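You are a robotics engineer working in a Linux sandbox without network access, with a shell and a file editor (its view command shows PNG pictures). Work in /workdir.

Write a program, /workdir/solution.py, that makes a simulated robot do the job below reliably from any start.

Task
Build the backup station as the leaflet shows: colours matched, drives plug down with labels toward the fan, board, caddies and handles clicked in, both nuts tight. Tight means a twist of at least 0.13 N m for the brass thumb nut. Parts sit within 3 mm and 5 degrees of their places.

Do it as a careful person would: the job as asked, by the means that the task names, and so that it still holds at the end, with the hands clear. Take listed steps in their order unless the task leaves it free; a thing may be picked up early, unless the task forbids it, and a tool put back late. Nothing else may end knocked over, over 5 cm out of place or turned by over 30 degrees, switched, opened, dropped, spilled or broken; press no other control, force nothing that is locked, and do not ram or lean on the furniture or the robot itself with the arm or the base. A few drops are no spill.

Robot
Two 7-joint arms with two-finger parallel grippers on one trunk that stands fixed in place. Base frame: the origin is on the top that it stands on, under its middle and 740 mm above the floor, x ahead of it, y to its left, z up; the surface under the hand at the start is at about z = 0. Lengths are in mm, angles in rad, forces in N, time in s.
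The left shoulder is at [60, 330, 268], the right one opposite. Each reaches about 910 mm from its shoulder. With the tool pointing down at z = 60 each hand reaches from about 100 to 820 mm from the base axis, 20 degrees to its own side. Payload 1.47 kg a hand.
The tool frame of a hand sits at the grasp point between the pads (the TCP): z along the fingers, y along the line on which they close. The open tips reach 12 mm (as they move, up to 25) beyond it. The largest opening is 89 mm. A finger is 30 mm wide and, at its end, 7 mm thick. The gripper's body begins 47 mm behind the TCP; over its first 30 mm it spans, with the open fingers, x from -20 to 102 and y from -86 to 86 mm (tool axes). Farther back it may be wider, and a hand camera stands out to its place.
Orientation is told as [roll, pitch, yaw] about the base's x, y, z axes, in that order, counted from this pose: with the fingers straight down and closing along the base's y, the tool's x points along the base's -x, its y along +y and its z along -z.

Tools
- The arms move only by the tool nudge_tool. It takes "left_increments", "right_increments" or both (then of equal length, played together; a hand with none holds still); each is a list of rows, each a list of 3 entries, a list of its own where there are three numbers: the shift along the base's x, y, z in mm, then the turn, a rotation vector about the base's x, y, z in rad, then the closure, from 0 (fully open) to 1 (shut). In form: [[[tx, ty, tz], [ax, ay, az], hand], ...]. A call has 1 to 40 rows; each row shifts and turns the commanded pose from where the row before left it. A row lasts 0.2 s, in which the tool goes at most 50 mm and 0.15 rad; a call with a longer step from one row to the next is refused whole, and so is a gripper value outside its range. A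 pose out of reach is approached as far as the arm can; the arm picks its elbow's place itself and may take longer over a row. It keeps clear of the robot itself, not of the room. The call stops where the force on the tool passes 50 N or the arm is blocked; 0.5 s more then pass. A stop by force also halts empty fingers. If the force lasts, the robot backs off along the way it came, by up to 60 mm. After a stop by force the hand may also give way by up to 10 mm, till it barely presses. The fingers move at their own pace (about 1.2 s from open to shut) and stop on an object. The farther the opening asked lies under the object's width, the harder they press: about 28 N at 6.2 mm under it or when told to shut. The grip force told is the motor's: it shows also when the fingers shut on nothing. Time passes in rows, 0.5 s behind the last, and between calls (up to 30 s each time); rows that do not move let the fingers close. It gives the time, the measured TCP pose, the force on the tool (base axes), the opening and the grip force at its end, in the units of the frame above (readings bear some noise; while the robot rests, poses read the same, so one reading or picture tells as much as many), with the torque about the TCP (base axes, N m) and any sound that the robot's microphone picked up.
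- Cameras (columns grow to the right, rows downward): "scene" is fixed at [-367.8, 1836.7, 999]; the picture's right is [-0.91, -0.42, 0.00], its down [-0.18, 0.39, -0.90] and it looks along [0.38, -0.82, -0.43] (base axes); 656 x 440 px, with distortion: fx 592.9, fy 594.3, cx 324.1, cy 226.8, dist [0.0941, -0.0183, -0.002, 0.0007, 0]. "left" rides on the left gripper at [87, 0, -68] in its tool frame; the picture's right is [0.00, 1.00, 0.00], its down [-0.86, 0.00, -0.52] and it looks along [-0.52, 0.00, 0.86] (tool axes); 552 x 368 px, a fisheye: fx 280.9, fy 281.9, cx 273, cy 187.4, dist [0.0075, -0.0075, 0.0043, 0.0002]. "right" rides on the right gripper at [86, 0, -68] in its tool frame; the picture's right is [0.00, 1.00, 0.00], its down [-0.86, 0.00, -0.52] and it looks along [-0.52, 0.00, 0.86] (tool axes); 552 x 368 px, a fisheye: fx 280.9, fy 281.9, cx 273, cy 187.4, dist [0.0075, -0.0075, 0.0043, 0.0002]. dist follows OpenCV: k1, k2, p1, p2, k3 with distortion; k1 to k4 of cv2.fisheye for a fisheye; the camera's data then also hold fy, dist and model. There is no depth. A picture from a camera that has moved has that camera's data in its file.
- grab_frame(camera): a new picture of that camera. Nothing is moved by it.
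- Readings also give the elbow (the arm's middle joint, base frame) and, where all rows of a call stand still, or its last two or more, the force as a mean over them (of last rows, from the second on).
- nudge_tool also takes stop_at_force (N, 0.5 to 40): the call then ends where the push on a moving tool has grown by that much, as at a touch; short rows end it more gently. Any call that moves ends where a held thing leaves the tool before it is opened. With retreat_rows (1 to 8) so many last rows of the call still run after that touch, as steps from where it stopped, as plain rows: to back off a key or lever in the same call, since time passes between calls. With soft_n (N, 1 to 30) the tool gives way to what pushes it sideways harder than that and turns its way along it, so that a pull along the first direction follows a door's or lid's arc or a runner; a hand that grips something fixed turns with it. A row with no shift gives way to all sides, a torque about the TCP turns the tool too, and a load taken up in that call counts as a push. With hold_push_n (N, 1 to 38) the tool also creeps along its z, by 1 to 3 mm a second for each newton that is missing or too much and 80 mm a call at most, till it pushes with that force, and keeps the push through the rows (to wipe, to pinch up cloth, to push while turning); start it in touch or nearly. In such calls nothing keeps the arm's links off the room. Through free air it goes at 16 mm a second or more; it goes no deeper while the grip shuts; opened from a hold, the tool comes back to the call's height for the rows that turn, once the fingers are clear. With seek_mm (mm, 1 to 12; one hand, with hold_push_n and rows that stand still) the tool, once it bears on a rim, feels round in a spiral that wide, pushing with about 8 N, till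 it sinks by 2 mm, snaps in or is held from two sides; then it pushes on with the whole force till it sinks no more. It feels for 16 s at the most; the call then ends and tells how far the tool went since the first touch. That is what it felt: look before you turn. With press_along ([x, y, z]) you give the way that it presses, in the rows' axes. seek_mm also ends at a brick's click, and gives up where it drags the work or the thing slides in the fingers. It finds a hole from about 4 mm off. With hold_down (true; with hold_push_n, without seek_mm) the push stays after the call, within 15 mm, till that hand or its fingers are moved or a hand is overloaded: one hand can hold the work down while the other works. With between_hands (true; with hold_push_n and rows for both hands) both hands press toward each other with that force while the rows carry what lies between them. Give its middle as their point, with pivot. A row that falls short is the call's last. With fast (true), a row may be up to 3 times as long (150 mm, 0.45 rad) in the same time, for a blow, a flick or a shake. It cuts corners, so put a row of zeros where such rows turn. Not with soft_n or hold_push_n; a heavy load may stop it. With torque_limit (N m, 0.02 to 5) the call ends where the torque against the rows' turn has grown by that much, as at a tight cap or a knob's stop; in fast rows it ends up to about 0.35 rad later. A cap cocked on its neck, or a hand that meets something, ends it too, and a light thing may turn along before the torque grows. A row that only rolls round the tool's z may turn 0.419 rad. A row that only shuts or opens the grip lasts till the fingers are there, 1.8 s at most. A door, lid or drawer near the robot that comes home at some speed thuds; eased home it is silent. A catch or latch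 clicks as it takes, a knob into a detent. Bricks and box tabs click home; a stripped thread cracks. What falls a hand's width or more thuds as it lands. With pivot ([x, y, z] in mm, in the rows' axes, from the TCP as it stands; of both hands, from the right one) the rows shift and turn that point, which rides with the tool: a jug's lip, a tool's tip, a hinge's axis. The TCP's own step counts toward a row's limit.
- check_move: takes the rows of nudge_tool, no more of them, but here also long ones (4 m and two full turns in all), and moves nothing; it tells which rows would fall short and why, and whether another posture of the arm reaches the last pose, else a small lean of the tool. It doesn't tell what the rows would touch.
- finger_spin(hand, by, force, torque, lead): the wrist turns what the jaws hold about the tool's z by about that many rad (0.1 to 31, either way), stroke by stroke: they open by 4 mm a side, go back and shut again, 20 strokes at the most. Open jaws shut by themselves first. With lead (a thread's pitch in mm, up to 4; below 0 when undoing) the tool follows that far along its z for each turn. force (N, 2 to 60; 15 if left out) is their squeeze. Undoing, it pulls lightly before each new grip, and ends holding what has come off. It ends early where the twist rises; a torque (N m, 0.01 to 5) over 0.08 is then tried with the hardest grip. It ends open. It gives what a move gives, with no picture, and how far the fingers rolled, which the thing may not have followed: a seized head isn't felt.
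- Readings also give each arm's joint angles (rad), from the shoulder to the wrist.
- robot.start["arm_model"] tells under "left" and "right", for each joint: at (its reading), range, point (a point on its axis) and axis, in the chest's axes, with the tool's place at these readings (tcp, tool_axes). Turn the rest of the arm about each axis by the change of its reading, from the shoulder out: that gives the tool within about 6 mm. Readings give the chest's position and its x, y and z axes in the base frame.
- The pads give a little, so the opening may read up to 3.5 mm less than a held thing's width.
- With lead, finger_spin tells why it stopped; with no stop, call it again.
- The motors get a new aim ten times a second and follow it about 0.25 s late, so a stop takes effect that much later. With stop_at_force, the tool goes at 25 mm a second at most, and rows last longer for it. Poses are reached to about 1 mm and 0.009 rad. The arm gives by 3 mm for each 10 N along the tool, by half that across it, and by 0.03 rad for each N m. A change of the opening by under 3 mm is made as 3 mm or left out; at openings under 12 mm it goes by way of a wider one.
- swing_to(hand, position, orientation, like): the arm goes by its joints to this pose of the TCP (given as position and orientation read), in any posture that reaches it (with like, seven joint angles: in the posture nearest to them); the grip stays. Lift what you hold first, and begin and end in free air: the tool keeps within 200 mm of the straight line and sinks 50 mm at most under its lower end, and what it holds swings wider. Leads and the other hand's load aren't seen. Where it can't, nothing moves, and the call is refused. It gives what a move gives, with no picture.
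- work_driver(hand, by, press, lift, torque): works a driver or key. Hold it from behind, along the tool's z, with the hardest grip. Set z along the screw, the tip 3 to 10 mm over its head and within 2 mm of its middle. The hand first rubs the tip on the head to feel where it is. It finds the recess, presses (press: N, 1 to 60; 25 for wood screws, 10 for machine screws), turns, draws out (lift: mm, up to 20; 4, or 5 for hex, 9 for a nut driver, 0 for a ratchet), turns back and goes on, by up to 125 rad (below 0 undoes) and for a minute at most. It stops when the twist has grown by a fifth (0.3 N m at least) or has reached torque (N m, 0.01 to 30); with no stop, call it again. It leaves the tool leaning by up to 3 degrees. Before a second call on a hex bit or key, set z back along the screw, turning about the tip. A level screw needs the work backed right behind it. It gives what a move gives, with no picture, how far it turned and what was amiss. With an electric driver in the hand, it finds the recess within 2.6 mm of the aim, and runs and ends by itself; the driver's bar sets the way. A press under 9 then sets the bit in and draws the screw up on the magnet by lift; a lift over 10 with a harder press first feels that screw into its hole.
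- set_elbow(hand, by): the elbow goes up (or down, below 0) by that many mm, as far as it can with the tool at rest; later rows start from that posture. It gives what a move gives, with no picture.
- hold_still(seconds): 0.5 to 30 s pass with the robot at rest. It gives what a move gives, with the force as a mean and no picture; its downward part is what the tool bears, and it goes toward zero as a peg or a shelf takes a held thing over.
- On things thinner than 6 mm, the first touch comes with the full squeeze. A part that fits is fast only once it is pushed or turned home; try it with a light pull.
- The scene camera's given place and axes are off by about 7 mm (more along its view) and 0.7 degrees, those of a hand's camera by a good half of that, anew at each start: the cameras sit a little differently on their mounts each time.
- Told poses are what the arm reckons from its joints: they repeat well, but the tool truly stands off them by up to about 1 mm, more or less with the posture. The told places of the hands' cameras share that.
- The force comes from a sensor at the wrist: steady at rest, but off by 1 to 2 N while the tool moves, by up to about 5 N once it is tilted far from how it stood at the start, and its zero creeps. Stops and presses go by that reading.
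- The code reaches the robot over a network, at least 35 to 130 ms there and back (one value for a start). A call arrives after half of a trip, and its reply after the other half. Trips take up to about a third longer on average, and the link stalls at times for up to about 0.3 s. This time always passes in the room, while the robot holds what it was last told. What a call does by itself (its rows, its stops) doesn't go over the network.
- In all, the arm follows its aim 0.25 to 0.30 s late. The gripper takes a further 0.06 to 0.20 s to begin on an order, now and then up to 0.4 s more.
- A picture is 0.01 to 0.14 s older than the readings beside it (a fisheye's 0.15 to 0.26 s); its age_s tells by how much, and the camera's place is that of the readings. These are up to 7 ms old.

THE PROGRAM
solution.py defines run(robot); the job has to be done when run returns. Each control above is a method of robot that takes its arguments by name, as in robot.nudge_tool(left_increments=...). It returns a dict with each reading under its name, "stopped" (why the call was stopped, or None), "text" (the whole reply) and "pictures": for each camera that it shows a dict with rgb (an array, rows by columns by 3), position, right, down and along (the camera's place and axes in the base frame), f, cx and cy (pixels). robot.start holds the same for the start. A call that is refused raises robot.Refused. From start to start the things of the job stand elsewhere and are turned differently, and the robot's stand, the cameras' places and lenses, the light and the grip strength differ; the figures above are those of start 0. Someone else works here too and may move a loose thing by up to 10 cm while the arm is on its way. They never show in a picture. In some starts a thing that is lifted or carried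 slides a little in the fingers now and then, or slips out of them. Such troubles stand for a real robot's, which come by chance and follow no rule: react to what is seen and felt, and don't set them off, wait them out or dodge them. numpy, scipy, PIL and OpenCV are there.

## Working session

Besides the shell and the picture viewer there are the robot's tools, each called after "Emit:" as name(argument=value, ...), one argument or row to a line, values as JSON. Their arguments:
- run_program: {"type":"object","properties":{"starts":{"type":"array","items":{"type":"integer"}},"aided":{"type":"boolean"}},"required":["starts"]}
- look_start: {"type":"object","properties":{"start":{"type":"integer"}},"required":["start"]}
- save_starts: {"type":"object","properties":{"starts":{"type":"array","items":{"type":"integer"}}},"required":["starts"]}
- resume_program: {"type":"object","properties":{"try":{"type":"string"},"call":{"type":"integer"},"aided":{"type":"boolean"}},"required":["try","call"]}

Start 0 reads:
t: 0.0
left_position: [383.8, 79.0, 320.2]
left_orientation: [0.0, 0.0, 0.002]
left_contact_force: [0.0, 0.0, 0.0]
left_moment: [0.0, 0.0, 0.0]
left_opening: 88.8
left_finger_force: 0.0
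left_joint angles: [0.843, -0.239, -0.162, 2.025, -0.04, 1.353, -2.447]
left_elbow: [53.0, 350.0, 565.2]
right_position: [401.9, -311.8, 323.6]
right_orientation: [0.0, 0.0, 0.001]
right_contact_force: [0.0, 0.0, 0.0]
right_moment: [0.0, 0.0, 0.0]
right_opening: 88.8
right_finger_force: 0.0
right_joint angles: [-0.862, -0.641, 0.667, 2.192, 0.38, 1.487, 2.808]
right_elbow: [-8.0, -200.7, 528.1]
chest position: [0.1, 0.2, 268.0]
chest axes: [[1.0, 0.0003, 0.0], [-0.0003, 1.0, 0.0], [0.0, 0.0, 1.0]]
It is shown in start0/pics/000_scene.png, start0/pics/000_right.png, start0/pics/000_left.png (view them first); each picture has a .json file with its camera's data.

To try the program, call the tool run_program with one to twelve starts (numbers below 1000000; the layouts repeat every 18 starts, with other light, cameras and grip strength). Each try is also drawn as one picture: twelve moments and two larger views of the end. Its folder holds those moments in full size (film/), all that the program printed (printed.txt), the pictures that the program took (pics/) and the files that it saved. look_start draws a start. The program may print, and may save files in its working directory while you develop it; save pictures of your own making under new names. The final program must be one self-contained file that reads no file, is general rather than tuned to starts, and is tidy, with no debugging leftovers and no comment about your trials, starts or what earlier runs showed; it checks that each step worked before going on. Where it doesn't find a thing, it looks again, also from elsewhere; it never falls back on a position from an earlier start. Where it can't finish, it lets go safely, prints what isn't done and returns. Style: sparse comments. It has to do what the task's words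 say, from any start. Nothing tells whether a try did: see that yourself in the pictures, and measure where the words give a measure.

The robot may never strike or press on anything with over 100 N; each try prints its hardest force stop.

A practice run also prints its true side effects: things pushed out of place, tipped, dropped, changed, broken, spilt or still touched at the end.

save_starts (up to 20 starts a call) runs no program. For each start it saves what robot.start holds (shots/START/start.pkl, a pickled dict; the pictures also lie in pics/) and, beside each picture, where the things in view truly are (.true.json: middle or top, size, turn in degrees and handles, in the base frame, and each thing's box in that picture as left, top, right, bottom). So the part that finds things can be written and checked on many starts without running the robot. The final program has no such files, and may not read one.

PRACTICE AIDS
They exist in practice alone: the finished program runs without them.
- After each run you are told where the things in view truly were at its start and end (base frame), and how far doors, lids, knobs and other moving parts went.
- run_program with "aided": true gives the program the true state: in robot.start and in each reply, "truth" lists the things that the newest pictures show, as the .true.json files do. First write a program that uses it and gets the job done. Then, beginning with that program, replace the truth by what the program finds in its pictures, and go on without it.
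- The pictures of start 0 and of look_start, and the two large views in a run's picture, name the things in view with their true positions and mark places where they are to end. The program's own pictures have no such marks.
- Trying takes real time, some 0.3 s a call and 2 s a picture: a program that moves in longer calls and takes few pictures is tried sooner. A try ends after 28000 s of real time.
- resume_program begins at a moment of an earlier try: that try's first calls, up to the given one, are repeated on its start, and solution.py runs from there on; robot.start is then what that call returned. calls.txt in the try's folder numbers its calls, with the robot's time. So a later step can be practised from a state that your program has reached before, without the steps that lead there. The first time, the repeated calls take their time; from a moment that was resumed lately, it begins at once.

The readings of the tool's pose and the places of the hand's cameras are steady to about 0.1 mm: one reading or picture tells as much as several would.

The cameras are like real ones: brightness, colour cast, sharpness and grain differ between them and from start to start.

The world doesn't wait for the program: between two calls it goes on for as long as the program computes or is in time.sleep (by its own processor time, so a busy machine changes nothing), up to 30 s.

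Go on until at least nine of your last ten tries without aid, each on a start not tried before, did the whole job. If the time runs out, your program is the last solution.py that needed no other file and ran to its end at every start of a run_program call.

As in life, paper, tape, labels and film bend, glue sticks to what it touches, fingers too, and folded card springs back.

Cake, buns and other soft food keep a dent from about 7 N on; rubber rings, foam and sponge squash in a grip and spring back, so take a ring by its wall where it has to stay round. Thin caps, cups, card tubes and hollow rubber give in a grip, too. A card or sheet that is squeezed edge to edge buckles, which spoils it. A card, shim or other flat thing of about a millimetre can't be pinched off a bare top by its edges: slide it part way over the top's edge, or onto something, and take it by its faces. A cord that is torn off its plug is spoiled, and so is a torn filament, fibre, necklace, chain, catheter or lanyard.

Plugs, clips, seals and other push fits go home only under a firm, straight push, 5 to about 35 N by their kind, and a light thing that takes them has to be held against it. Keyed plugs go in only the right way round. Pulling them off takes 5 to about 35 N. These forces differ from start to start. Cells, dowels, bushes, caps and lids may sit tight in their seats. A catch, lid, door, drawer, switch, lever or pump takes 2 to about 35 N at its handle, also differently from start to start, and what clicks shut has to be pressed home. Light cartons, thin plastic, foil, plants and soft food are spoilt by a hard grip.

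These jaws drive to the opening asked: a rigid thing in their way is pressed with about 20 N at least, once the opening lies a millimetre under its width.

```bash
cd /workdir; ls -laR . | head -50; cat start0/pics/*.json; nproc; free -g; python3 -V
```

```text
.:
total 16
drwxr-xr-x  4 agent agent 4096 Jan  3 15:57 .
drwxr-xr-x 22 root  root  4096 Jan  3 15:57 ..
drwxr-xr-x  2 agent agent 4096 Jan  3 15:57 pics
drwxr-xr-x  3 agent agent 4096 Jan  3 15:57 start0

./pics:
total 8
drwxr-xr-x 2 agent agent 4096 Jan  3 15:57 .
drwxr-xr-x 4 agent agent 4096 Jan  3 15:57 ..

./start0:
total 12
drwxr-xr-x 3 agent agent 4096 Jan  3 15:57 .
drwxr-xr-x 4 agent agent 4096 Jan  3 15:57 ..
drwxr-xr-x 2 agent agent 4096 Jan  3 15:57 pics

./start0/pics:
total 976
drwxr-xr-x 2 agent agent   4096 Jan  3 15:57 .
drwxr-xr-x 3 agent agent   4096 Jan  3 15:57 ..
-rw-r--r-- 1 agent agent    265 Jan  1  1970 000_left.json
-rw-r--r-- 1 agent agent 311741 Jan  1  1970 000_left.png
-rw-r--r-- 1 agent agent    270 Jan  1  1970 000_right.json
-rw-r--r-- 1 agent agent 282731 Jan  1  1970 000_right.png
-rw-r--r-- 1 agent agent    276 Jan  1  1970 000_scene.json
-rw-r--r-- 1 agent agent 374197 Jan  1  1970 000_scene.png
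{"position": [297.6, 80.4, 386.3], "right": [-0.0017, 1.0, -0.0], "down": [0.8561, 0.0015, 0.5168], "along": [0.5168, 0.0008, -0.8561], "f": 280.9, "cx": 273.0, "cy": 187.4, "fy": 281.9, "dist": [0.0075, -0.0075, 0.0043, 0.0002], "model": "fisheye", "age_s": 0.187}{"position": [316.2, -311.8, 391.7], "right": [-0.0015, 1.0, -0.0002], "down": [0.8568, 0.0014, 0.5157], "along": [0.5157, 0.0006, -0.8568], "f": 280.9, "cx": 273.0, "cy": 187.4, "fy": 281.9, "dist": [0.0075, -0.0075, 0.0043, 0.0002], "model": "fisheye", "age_s": 0.161}{"position": [-367.8, 1836.7, 999.0], "right": [-0.9064, -0.4225, 0.0], "down": [-0.1817, 0.3899, -0.9027], "along": [0.3814, -0.8182, -0.4302], "f": 592.9, "cx": 324.1, "cy": 226.8, "fy": 594.3, "dist": [0.0941, -0.0183, -0.002, 0.0007, 0], "model": "radial", "age_s": 0.091}2
               total        used        free      shared  buff/cache   available
Mem:               3           0           3           0           0           3
Swap:              0           0           0
Python 3.13.15
```

View /workdir/start0/pics/000_scene.png

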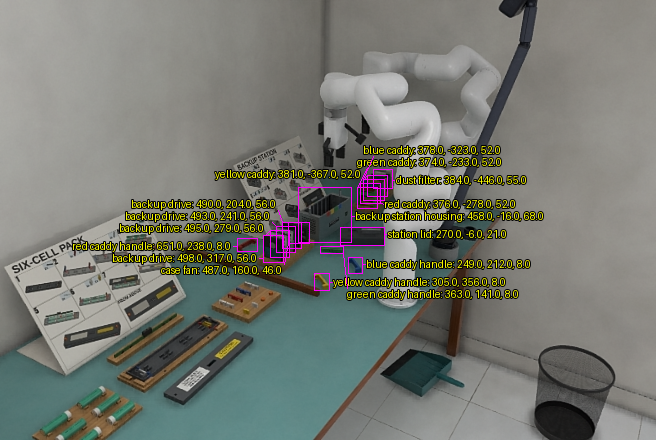

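View /workdir/start0/pics/000_right.png

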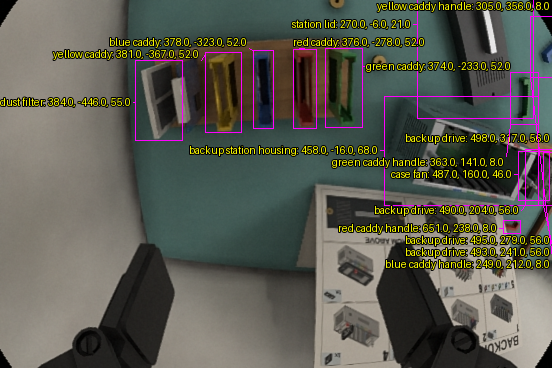

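View /workdir/start0/pics/000_left.png

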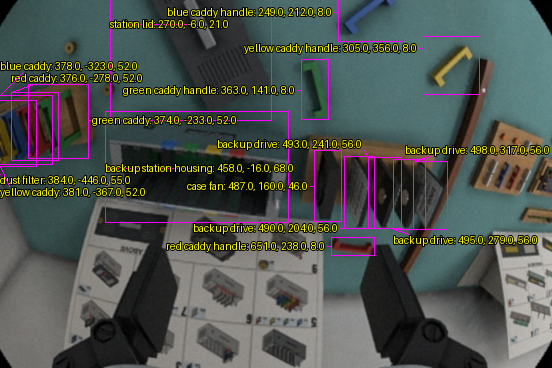

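Emit:
save_starts(
  starts=[0,1,2,3,4,5,6,7,8,9,10,11,12,13,14,15,16,17],
)

```text
shots/0: start.pkl, pics/000_scene.true.json, pics/000_right.true.json, pics/000_left.true.json
shots/1: start.pkl, pics/000_scene.true.json, pics/000_right.true.json, pics/000_left.true.json
shots/2: start.pkl, pics/000_scene.true.json, pics/000_right.true.json, pics/000_left.true.json
shots/3: start.pkl, pics/000_scene.true.json, pics/000_right.true.json, pics/000_left.true.json
shots/4: start.pkl, pics/000_scene.true.json, pics/000_right.true.json, pics/000_left.true.json
shots/5: start.pkl, pics/000_scene.true.json, pics/000_right.true.json, pics/000_left.true.json
shots/6: start.pkl, pics/000_scene.true.json, pics/000_right.true.json, pics/000_left.true.json
shots/7: start.pkl, pics/000_scene.true.json, pics/000_right.true.json, pics/000_left.true.json
shots/8: start.pkl, pics/000_scene.true.json, pics/000_right.true.json, pics/000_left.true.json
shots/9: start.pkl, pics/000_scene.true.json, pics/000_right.true.json, pics/000_left.true.json
shots/10: start.pkl, pics/000_scene.true.json, pics/000_right.true.json, pics/000_left.true.json
shots/11: start.pkl, pics/000_scene.true.json, pics/000_right.true.json, pics/000_left.true.json
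shots/12: start.pkl, pics/000_scene.true.json, pics/000_right.true.json, pics/000_left.true.json
shots/13: start.pkl, pics/000_scene.true.json, pics/000_right.true.json, pics/000_left.true.json
shots/14: start.pkl, pics/000_scene.true.json, pics/000_right.true.json, pics/000_left.true.json
shots/15: start.pkl, pics/000_scene.true.json, pics/000_right.true.json, pics/000_left.true.json
shots/16: start.pkl, pics/000_scene.true.json, pics/000_right.true.json, pics/000_left.true.json
shots/17: start.pkl, pics/000_scene.true.json, pics/000_right.true.json, pics/000_left.true.json
```

```bash
cd /workdir; ls -la shots/0 shots/0/pics; cat shots/0/pics/000_scene.true.json; echo; cat shots/0/pics/000_left.true.json; echo; cat shots/0/pics/000_right.true.json; python3 -c "
import pickle
s=pickle.load(open('shots/0/start.pkl','rb'))
for k,v in s.items():
    if k=='pictures':
        for c,p in v.items(): print(c,{a:(b.shape if hasattr(b,'shape') else b) for a,b in p.items()})
    else: print(k,':',v)
"; pip list 2>/dev/null; which gcc g++ cc
```

```text
shots/0:
total 2056
drwxr-xr-x  3 agent agent    4096 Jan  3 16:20 .
drwxr-xr-x 20 agent agent    4096 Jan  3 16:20 ..
drwxr-xr-x  2 agent agent    4096 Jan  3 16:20 pics
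-rw-r--r--  1 agent agent 2089684 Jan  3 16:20 start.pkl

shots/0/pics:
total 948
drwxr-xr-x 2 agent agent   4096 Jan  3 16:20 .
drwxr-xr-x 3 agent agent   4096 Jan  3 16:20 ..
-rw-r--r-- 1 agent agent    265 Jan  1  1970 000_left.json
-rw-r--r-- 1 agent agent 297572 Jan  1  1970 000_left.png
-rw-r--r-- 1 agent agent   2719 Jan  1  1970 000_left.true.json
-rw-r--r-- 1 agent agent    270 Jan  1  1970 000_right.json
-rw-r--r-- 1 agent agent 267335 Jan  1  1970 000_right.png
-rw-r--r-- 1 agent agent   2724 Jan  1  1970 000_right.true.json
-rw-r--r-- 1 agent agent    276 Jan  1  1970 000_scene.json
-rw-r--r-- 1 agent agent 366349 Jan  1  1970 000_scene.png
-rw-r--r-- 1 agent agent   2734 Jan  1  1970 000_scene.true.json
{"time_s": 0.0, "things": [{"name": "backup station housing", "centre": [458.0, -16.0, 68.0], "size": [224.0, 90.0, 135.0], "yaw": -98.0, "tilt": 0, "foot_top_z": [0.0, 135.0], "box": [298, 187, 351, 242]}, {"name": "backup drive", "centre": [498.0, 317.0, 56.0], "size": [10.0, 70.0, 100.0], "yaw": -94.0, "tilt": 0, "foot_top_z": [6.0, 106.0], "box": [263, 235, 283, 262]}, {"name": "backup drive", "centre": [495.0, 279.0, 56.0], "size": [10.0, 70.0, 100.0], "yaw": 86.0, "tilt": 0, "foot_top_z": [6.0, 106.0], "box": [270, 230, 289, 257]}, {"name": "backup drive", "centre": [493.0, 241.0, 56.0], "size": [10.0, 70.0, 100.0], "yaw": 86.0, "tilt": 0, "foot_top_z": [6.0, 106.0], "box": [276, 226, 295, 252]}, {"name": "backup drive", "centre": [490.0, 204.0, 56.0], "size": [10.0, 70.0, 100.0], "yaw": -94.0, "tilt": 0, "foot_top_z": [6.0, 106.0], "box": [282, 222, 301, 248]}, {"name": "case fan", "centre": [487.0, 160.0, 46.0], "size": [15.0, 79.0, 79.0], "yaw": -94.0, "tilt": 0, "foot_top_z": [6.0, 85.0], "box": [288, 222, 309, 243]}, {"name": "dust filter", "centre":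 [384.0, -446.0, 55.0], "size": [6.0, 79.0, 98.0], "yaw": -87.0, "tilt": 0, "foot_top_z": [6.0, 104.0], "box": [373, 169, 392, 188]}, {"name": "station lid", "centre": [270.0, -6.0, 21.0], "size": [224.0, 90.0, 42.0], "yaw": 24.0, "tilt": 0, "foot_top_z": [0.0, 42.0], "box": [340, 227, 384, 245]}, {"name": "red caddy", "centre": [376.0, -278.0, 52.0], "size": [15.0, 79.0, 92.0], "yaw": -87.0, "tilt": 0, "foot_top_z": [6.0, 98.0], "box": [360, 183, 380, 203]}, {"name": "red caddy handle", "centre": [651.0, 238.0, 8.0], "size": [15.0, 79.0, 20.0], "yaw": -12.0, "tilt": 90, "foot_top_z": [0.0, 15.0], "box": [237, 238, 257, 251]}, {"name": "yellow caddy", "centre": [381.0, -367.0, 52.0], "size": [15.0, 79.0, 92.0], "yaw": -87.0, "tilt": 0, "foot_top_z": [6.0, 98.0], "box": [367, 175, 387, 196]}, {"name": "yellow caddy handle", "centre": [305.0, 356.0, 8.0], "size": [15.0, 79.0, 20.0], "yaw": -132.0, "tilt": 90, "foot_top_z": [0.0, 15.0], "box": [314, 273, 329, 290]}, {"name": "green caddy", "centre": [374.0, -233.0, 52.0], "size": [15.0, 79.0, 92.0], "yaw": -87.0, "tilt": 0, "foot_top_z": [6.0, 98.0], "box": [357, 187, 377, 208]}, {"name": "green caddy handle", "centre": [363.0, 141.0, 8.0], "size": [15.0, 79.0, 20.0], "yaw": 107.0, "tilt": 90, "foot_top_z": [0.0, 15.0], "box": [320, 246, 343, 253]}, {"name": "blue caddy", "centre": [378.0, -323.0, 52.0], "size": [15.0, 79.0, 92.0], "yaw": -87.0, "tilt": 0, "foot_top_z": [6.0, 98.0], "box": [363, 179, 384, 200]}, {"name": "blue caddy handle", "centre": [249.0, 212.0, 8.0], "size": [15.0, 79.0, 20.0], "yaw": -137.0, "tilt": 90, "foot_top_z": [0.0, 15.0], "box": [348, 257, 362, 273]}]}
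{"time_s": 0.0, "things": [{"name": "backup station housing", "centre": [458.0, -16.0, 68.0], "size": [224.0, 90.0, 135.0], "yaw": -98.0, "tilt": 0, "foot_top_z": [0.0, 135.0], "box": [105, 111, 288, 222]}, {"name": "backup drive", "centre": [498.0, 317.0, 56.0], "size": [10.0, 70.0, 100.0], "yaw": -94.0, "tilt": 0, "foot_top_z": [6.0, 106.0], "box": [413, 161, 447, 229]}, {"name": "backup drive", "centre": [495.0, 279.0, 56.0], "size": [10.0, 70.0, 100.0], "yaw": 86.0, "tilt": 0, "foot_top_z": [6.0, 106.0], "box": [393, 159, 425, 229]}, {"name": "backup drive", "centre": [493.0, 241.0, 56.0], "size": [10.0, 70.0, 100.0], "yaw": 86.0, "tilt": 0, "foot_top_z": [6.0, 106.0], "box": [368, 157, 401, 228]}, {"name": "backup drive", "centre": [490.0, 204.0, 56.0], "size": [10.0, 70.0, 100.0], "yaw": -94.0, "tilt": 0, "foot_top_z": [6.0, 106.0], "box": [344, 156, 374, 228]}, {"name": "case fan", "centre": [487.0, 160.0, 46.0], "size": [15.0, 79.0, 79.0], "yaw": -94.0, "tilt": 0, "foot_top_z": [6.0, 85.0], "box": [314, 150, 341, 221]}, {"name": "dust filter", "centre": [384.0, -446.0, 55.0], "size": [6.0, 79.0, 98.0], "yaw": -87.0, "tilt": 0, "foot_top_z": [6.0, 104.0], "box": [-38, 112, -4, 171]}, {"name": "station lid", "centre": [270.0, -6.0, 21.0], "size": [224.0, 90.0, 42.0], "yaw": 24.0, "tilt": 0, "foot_top_z": [0.0, 42.0], "box": [110, -68, 271, 120]}, {"name": "red caddy", "centre": [376.0, -278.0, 52.0], "size": [15.0, 79.0, 92.0], "yaw": -87.0, "tilt": 0, "foot_top_z": [6.0, 98.0], "box": [11, 92, 58, 160]}, {"name": "red caddy handle", "centre": [651.0, 238.0, 8.0], "size": [15.0, 79.0, 20.0], "yaw": -12.0, "tilt": 90, "foot_top_z": [0.0, 15.0], "box": [331, 237, 374, 255]}, {"name": "yellow caddy", "centre": [381.0, -367.0, 52.0], "size": [15.0, 79.0, 92.0], "yaw":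 -87.0, "tilt": 0, "foot_top_z": [6.0, 98.0], "box": [-18, 100, 36, 166]}, {"name": "yellow caddy handle", "centre": [305.0, 356.0, 8.0], "size": [15.0, 79.0, 20.0], "yaw": -132.0, "tilt": 90, "foot_top_z": [0.0, 15.0], "box": [423, 36, 479, 94]}, {"name": "green caddy", "centre": [374.0, -233.0, 52.0], "size": [15.0, 79.0, 92.0], "yaw": -87.0, "tilt": 0, "foot_top_z": [6.0, 98.0], "box": [28, 84, 88, 158]}, {"name": "green caddy handle", "centre": [363.0, 141.0, 8.0], "size": [15.0, 79.0, 20.0], "yaw": 107.0, "tilt": 90, "foot_top_z": [0.0, 15.0], "box": [301, 59, 328, 119]}, {"name": "blue caddy", "centre": [378.0, -323.0, 52.0], "size": [15.0, 79.0, 92.0], "yaw": -87.0, "tilt": 0, "foot_top_z": [6.0, 98.0], "box": [-5, 95, 52, 164]}, {"name": "blue caddy handle", "centre": [249.0, 212.0, 8.0], "size": [15.0, 79.0, 20.0], "yaw": -137.0, "tilt": 90, "foot_top_z": [0.0, 15.0], "box": [338, -16, 403, 41]}]}
{"time_s": 0.0, "things": [{"name": "backup station housing", "centre": [458.0, -16.0, 68.0], "size": [224.0, 90.0, 135.0], "yaw": -98.0, "tilt": 0, "foot_top_z": [0.0, 135.0], "box": [384, 96, 538, 205]}, {"name": "backup drive", "centre": [498.0, 317.0, 56.0], "size": [10.0, 70.0, 100.0], "yaw": -94.0, "tilt": 0, "foot_top_z": [6.0, 106.0], "box": [560, 157, 587, 205]}, {"name": "backup drive", "centre": [495.0, 279.0, 56.0], "size": [10.0, 70.0, 100.0], "yaw": 86.0, "tilt": 0, "foot_top_z": [6.0, 106.0], "box": [552, 155, 580, 205]}, {"name": "backup drive", "centre": [493.0, 241.0, 56.0], "size": [10.0, 70.0, 100.0], "yaw": 86.0, "tilt": 0, "foot_top_z": [6.0, 106.0], "box": [543, 152, 572, 205]}, {"name": "backup drive", "centre": [490.0, 204.0, 56.0], "size": [10.0, 70.0, 100.0], "yaw": -94.0, "tilt": 0, "foot_top_z": [6.0, 106.0], "box": [525, 149, 564, 205]}, {"name":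 "case fan", "centre": [487.0, 160.0, 46.0], "size": [15.0, 79.0, 79.0], "yaw": -94.0, "tilt": 0, "foot_top_z": [6.0, 85.0], "box": [518, 151, 549, 200]}, {"name": "dust filter", "centre": [384.0, -446.0, 55.0], "size": [6.0, 79.0, 98.0], "yaw": -87.0, "tilt": 0, "foot_top_z": [6.0, 104.0], "box": [135, 60, 182, 140]}, {"name": "station lid", "centre": [270.0, -6.0, 21.0], "size": [224.0, 90.0, 42.0], "yaw": 24.0, "tilt": 0, "foot_top_z": [0.0, 42.0], "box": [417, -70, 533, 118]}, {"name": "red caddy", "centre": [376.0, -278.0, 52.0], "size": [15.0, 79.0, 92.0], "yaw": -87.0, "tilt": 0, "foot_top_z": [6.0, 98.0], "box": [293, 49, 316, 128]}, {"name": "red caddy handle", "centre": [651.0, 238.0, 8.0], "size": [15.0, 79.0, 20.0], "yaw": -12.0, "tilt": 90, "foot_top_z": [0.0, 15.0], "box": [503, 220, 520, 233]}, {"name": "yellow caddy", "centre": [381.0, -367.0, 52.0], "size": [15.0, 79.0, 92.0], "yaw": -87.0, "tilt": 0, "foot_top_z": [6.0, 98.0], "box": [205, 52, 241, 132]}, {"name": "yellow caddy handle", "centre": [305.0, 356.0, 8.0], "size": [15.0, 79.0, 20.0], "yaw": -132.0, "tilt": 90, "foot_top_z": [0.0, 15.0], "box": [566, 73, 588, 109]}, {"name": "green caddy", "centre": [374.0, -233.0, 52.0], "size": [15.0, 79.0, 92.0], "yaw": -87.0, "tilt": 0, "foot_top_z": [6.0, 98.0], "box": [325, 48, 362, 127]}, {"name": "green caddy handle", "centre": [363.0, 141.0, 8.0], "size": [15.0, 79.0, 20.0], "yaw": 107.0, "tilt": 90, "foot_top_z": [0.0, 15.0], "box": [510, 72, 538, 124]}, {"name": "blue caddy", "centre": [378.0, -323.0, 52.0], "size": [15.0, 79.0, 92.0], "yaw": -87.0, "tilt": 0, "foot_top_z": [6.0, 98.0], "box": [253, 50, 273, 128]}, {"name": "blue caddy handle", "centre": [249.0, 212.0, 8.0], "size": [15.0, 79.0, 20.0], "yaw": -137.0, "tilt": 90, "foot_top_z": [0.0,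 15.0], "box": [530, 16, 577, 77]}]}stopped : None
text : t: 0.0
left_position: [383.8, 79.0, 320.2]
left_orientation: [0.0, 0.0, 0.002]
left_contact_force: [0.0, 0.0, 0.0]
left_moment: [0.0, 0.0, 0.0]
left_opening: 88.8
left_finger_force: 0.0
left_joint angles: [0.843, -0.239, -0.162, 2.025, -0.04, 1.353, -2.447]
left_elbow: [53.0, 350.0, 565.2]
right_position: [401.9, -311.8, 323.6]
right_orientation: [0.0, 0.0, 0.001]
right_contact_force: [0.0, 0.0, 0.0]
right_moment: [0.0, 0.0, 0.0]
right_opening: 88.8
right_finger_force: 0.0
right_joint angles: [-0.862, -0.641, 0.667, 2.192, 0.38, 1.487, 2.808]
right_elbow: [-8.0, -200.7, 528.1]
chest position: [0.1, 0.2, 268.0]
chest axes: [[1.0, 0.0003, 0.0], [-0.0003, 1.0, 0.0], [0.0, 0.0, 1.0]]
t : 0.0
left_position : [383.8, 79.0, 320.2]
left_orientation : [0.0, 0.0, 0.002]
left_contact_force : [0.0, 0.0, 0.0]
left_moment : [0.0, 0.0, 0.0]
left_opening : 88.8
left_finger_force : 0.0
left_joint angles : [0.843, -0.239, -0.162, 2.025, -0.04, 1.353, -2.447]
left_elbow : [53.0, 350.0, 565.2]
right_position : [401.9, -311.8, 323.6]
right_orientation : [0.0, 0.0, 0.001]
right_contact_force : [0.0, 0.0, 0.0]
right_moment : [0.0, 0.0, 0.0]
right_opening : 88.8
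right_finger_force : 0.0
right_joint angles : [-0.862, -0.641, 0.667, 2.192, 0.38, 1.487, 2.808]
right_elbow : [-8.0, -200.7, 528.1]
chest position : [0.1, 0.2, 268.0]
chest axes : [[1.0, 0.0003, 0.0], [-0.0003, 1.0, 0.0], [0.0, 0.0, 1.0]]
scene {'position': (3,), 'right': (3,), 'down': (3,), 'along': (3,), 'f': 592.9, 'cx': 324.1, 'cy': 226.8, 'fy': 594.3, 'dist': (5,), 'model': 'radial', 'age_s': 0.091, 'rgb': (440, 656, 3)}
right {'position': (3,), 'right': (3,), 'down': (3,), 'along': (3,), 'f': 280.9, 'cx': 273.0, 'cy': 187.4, 'fy': 281.9, 'dist': (4,), 'model': 'fisheye', 'age_s': 0.161, 'rgb': (368, 552, 3)}
left {'position': (3,), 'right': (3,), 'down': (3,), 'along': (3,), 'f': 280.9, 'cx': 273.0, 'cy': 187.4, 'fy': 281.9, 'dist': (4,), 'model': 'fisheye', 'age_s': 0.187, 'rgb': (368, 552, 3)}
arm_model : {'left': {'at': [0.84282, -0.23981, -0.16162, 2.02458, -0.03962, 1.35333, -2.4466], 'range': [[-3.05433, 3.05433], [-2.02458, 2.05949], [-3.05433, 3.05433], [-0.05236, 3.15905], [-3.05433, 3.05433], [-1.65806, 3.10669], [-3.05433, 3.05433]], 'point': [[60.0, 330.0, 0.0], [60.0, 330.0, 0.0], [13.7, 382.0, 284.6], [53.5, 350.0, 297.0], [325.3, 127.7, 298.9], [325.3, 127.7, 298.9], [383.8, 79.1, 202.0]], 'axis': [[0.0, 0.0, -1.0], [0.7465, 0.6654, 0.0], [0.1581, -0.1774, -0.9714], [0.6327, 0.7734, -0.0382], [-0.7506, 0.6247, 0.2151], [0.6398, 0.7686, 0.0004], [-0.0008, 0.0001, 1.0]], 'slides': [False, False, False, False, False, False, False], 'tcp': [383.9, 79.1, 52.2], 'tool_axes': [[-1.0, -0.0009, -0.0008], [-0.0009, 1.0, -0.0001], [0.0008, -0.0001, -1.0]]}, 'right': {'at': [-0.86167, -0.64001, 0.66741, 2.19126, 0.37978, 1.4865, 2.80911], 'range': [[-3.05433, 3.05433], [-2.02458, 2.05949], [-3.05433, 3.05433], [-0.05236, 3.15905], [-3.05433, 3.05433], [-1.65806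, 3.10669], [-3.05433, 3.05433]], 'point': [[60.0, -330.0, 0.0], [60.0, -330.0, 0.0], [-53.9, -197.2, 235.1], [-7.7, -201.2, 259.7], [330.1, -287.2, 302.3], [330.1, -287.2, 302.3], [401.8, -311.9, 205.3]], 'axis': [[0.0, 0.0, 1.0], [0.759, 0.6511, 0.0], [-0.3888, 0.4532, 0.8021], [0.2728, 0.8882, -0.3696], [0.942, -0.3247, -0.0848], [0.3258, 0.9454, -0.0003], [-0.0007, -0.0001, -1.0]], 'slides': [False, False, False, False, False, False, False], 'tcp': [401.7, -311.9, 55.5], 'tool_axes': [[-1.0, -0.0007, 0.0007], [-0.0007, 1.0, -0.0001], [-0.0007, -0.0001, -1.0]]}}which: no gcc in (/usr/local/sbin:/usr/local/bin:/usr/sbin:/usr/bin:/sbin:/bin)
which: no g++ in (/usr/local/sbin:/usr/local/bin:/usr/sbin:/usr/bin:/sbin:/bin)
which: no cc in (/usr/local/sbin:/usr/local/bin:/usr/sbin:/usr/bin:/sbin:/bin)
```

```bash
cd /workdir; python3 -c "
import numpy, scipy, cv2, PIL; print(numpy.__version__, scipy.__version__, cv2.__version__, PIL.__version__)
import cv2, numpy as np
for c in ['scene','left','right']:
  for k in range(2):
    ims=[cv2.imread(f'shots/{i}/pics/000_{c}.png') for i in range(9*k,9*k+9)]
    rows=[np.hstack(ims[3*r:3*r+3]) for r in range(3)]
    cv2.imwrite(f'/tmp/m_{c}_{k}.png',np.vstack(rows))
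"; python3 -c "import matplotlib" ; python3 -c "import numba"; python3 -c "import torch"; python3 -c "import sklearn"; python3 -c "import skimage"
```

```text
2.3.5 1.16.1 4.12.0 12.3.0Traceback (most recent call last):
  File "<string>", line 1, in <module>
    import matplotlib
ModuleNotFoundError: No module named 'matplotlib'
Traceback (most recent call last):
  File "<string>", line 1, in <module>
    import numba
ModuleNotFoundError: No module named 'numba'
Traceback (most recent call last):
  File "<string>", line 1, in <module>
    import torch
ModuleNotFoundError: No module named 'torch'
Traceback (most recent call last):
  File "<string>", line 1, in <module>
    import sklearn
ModuleNotFoundError: No module named 'sklearn'
Traceback (most recent call last):
  File "<string>", line 1, in <module>
    import skimage
ModuleNotFoundError: No module named 'skimage'
```

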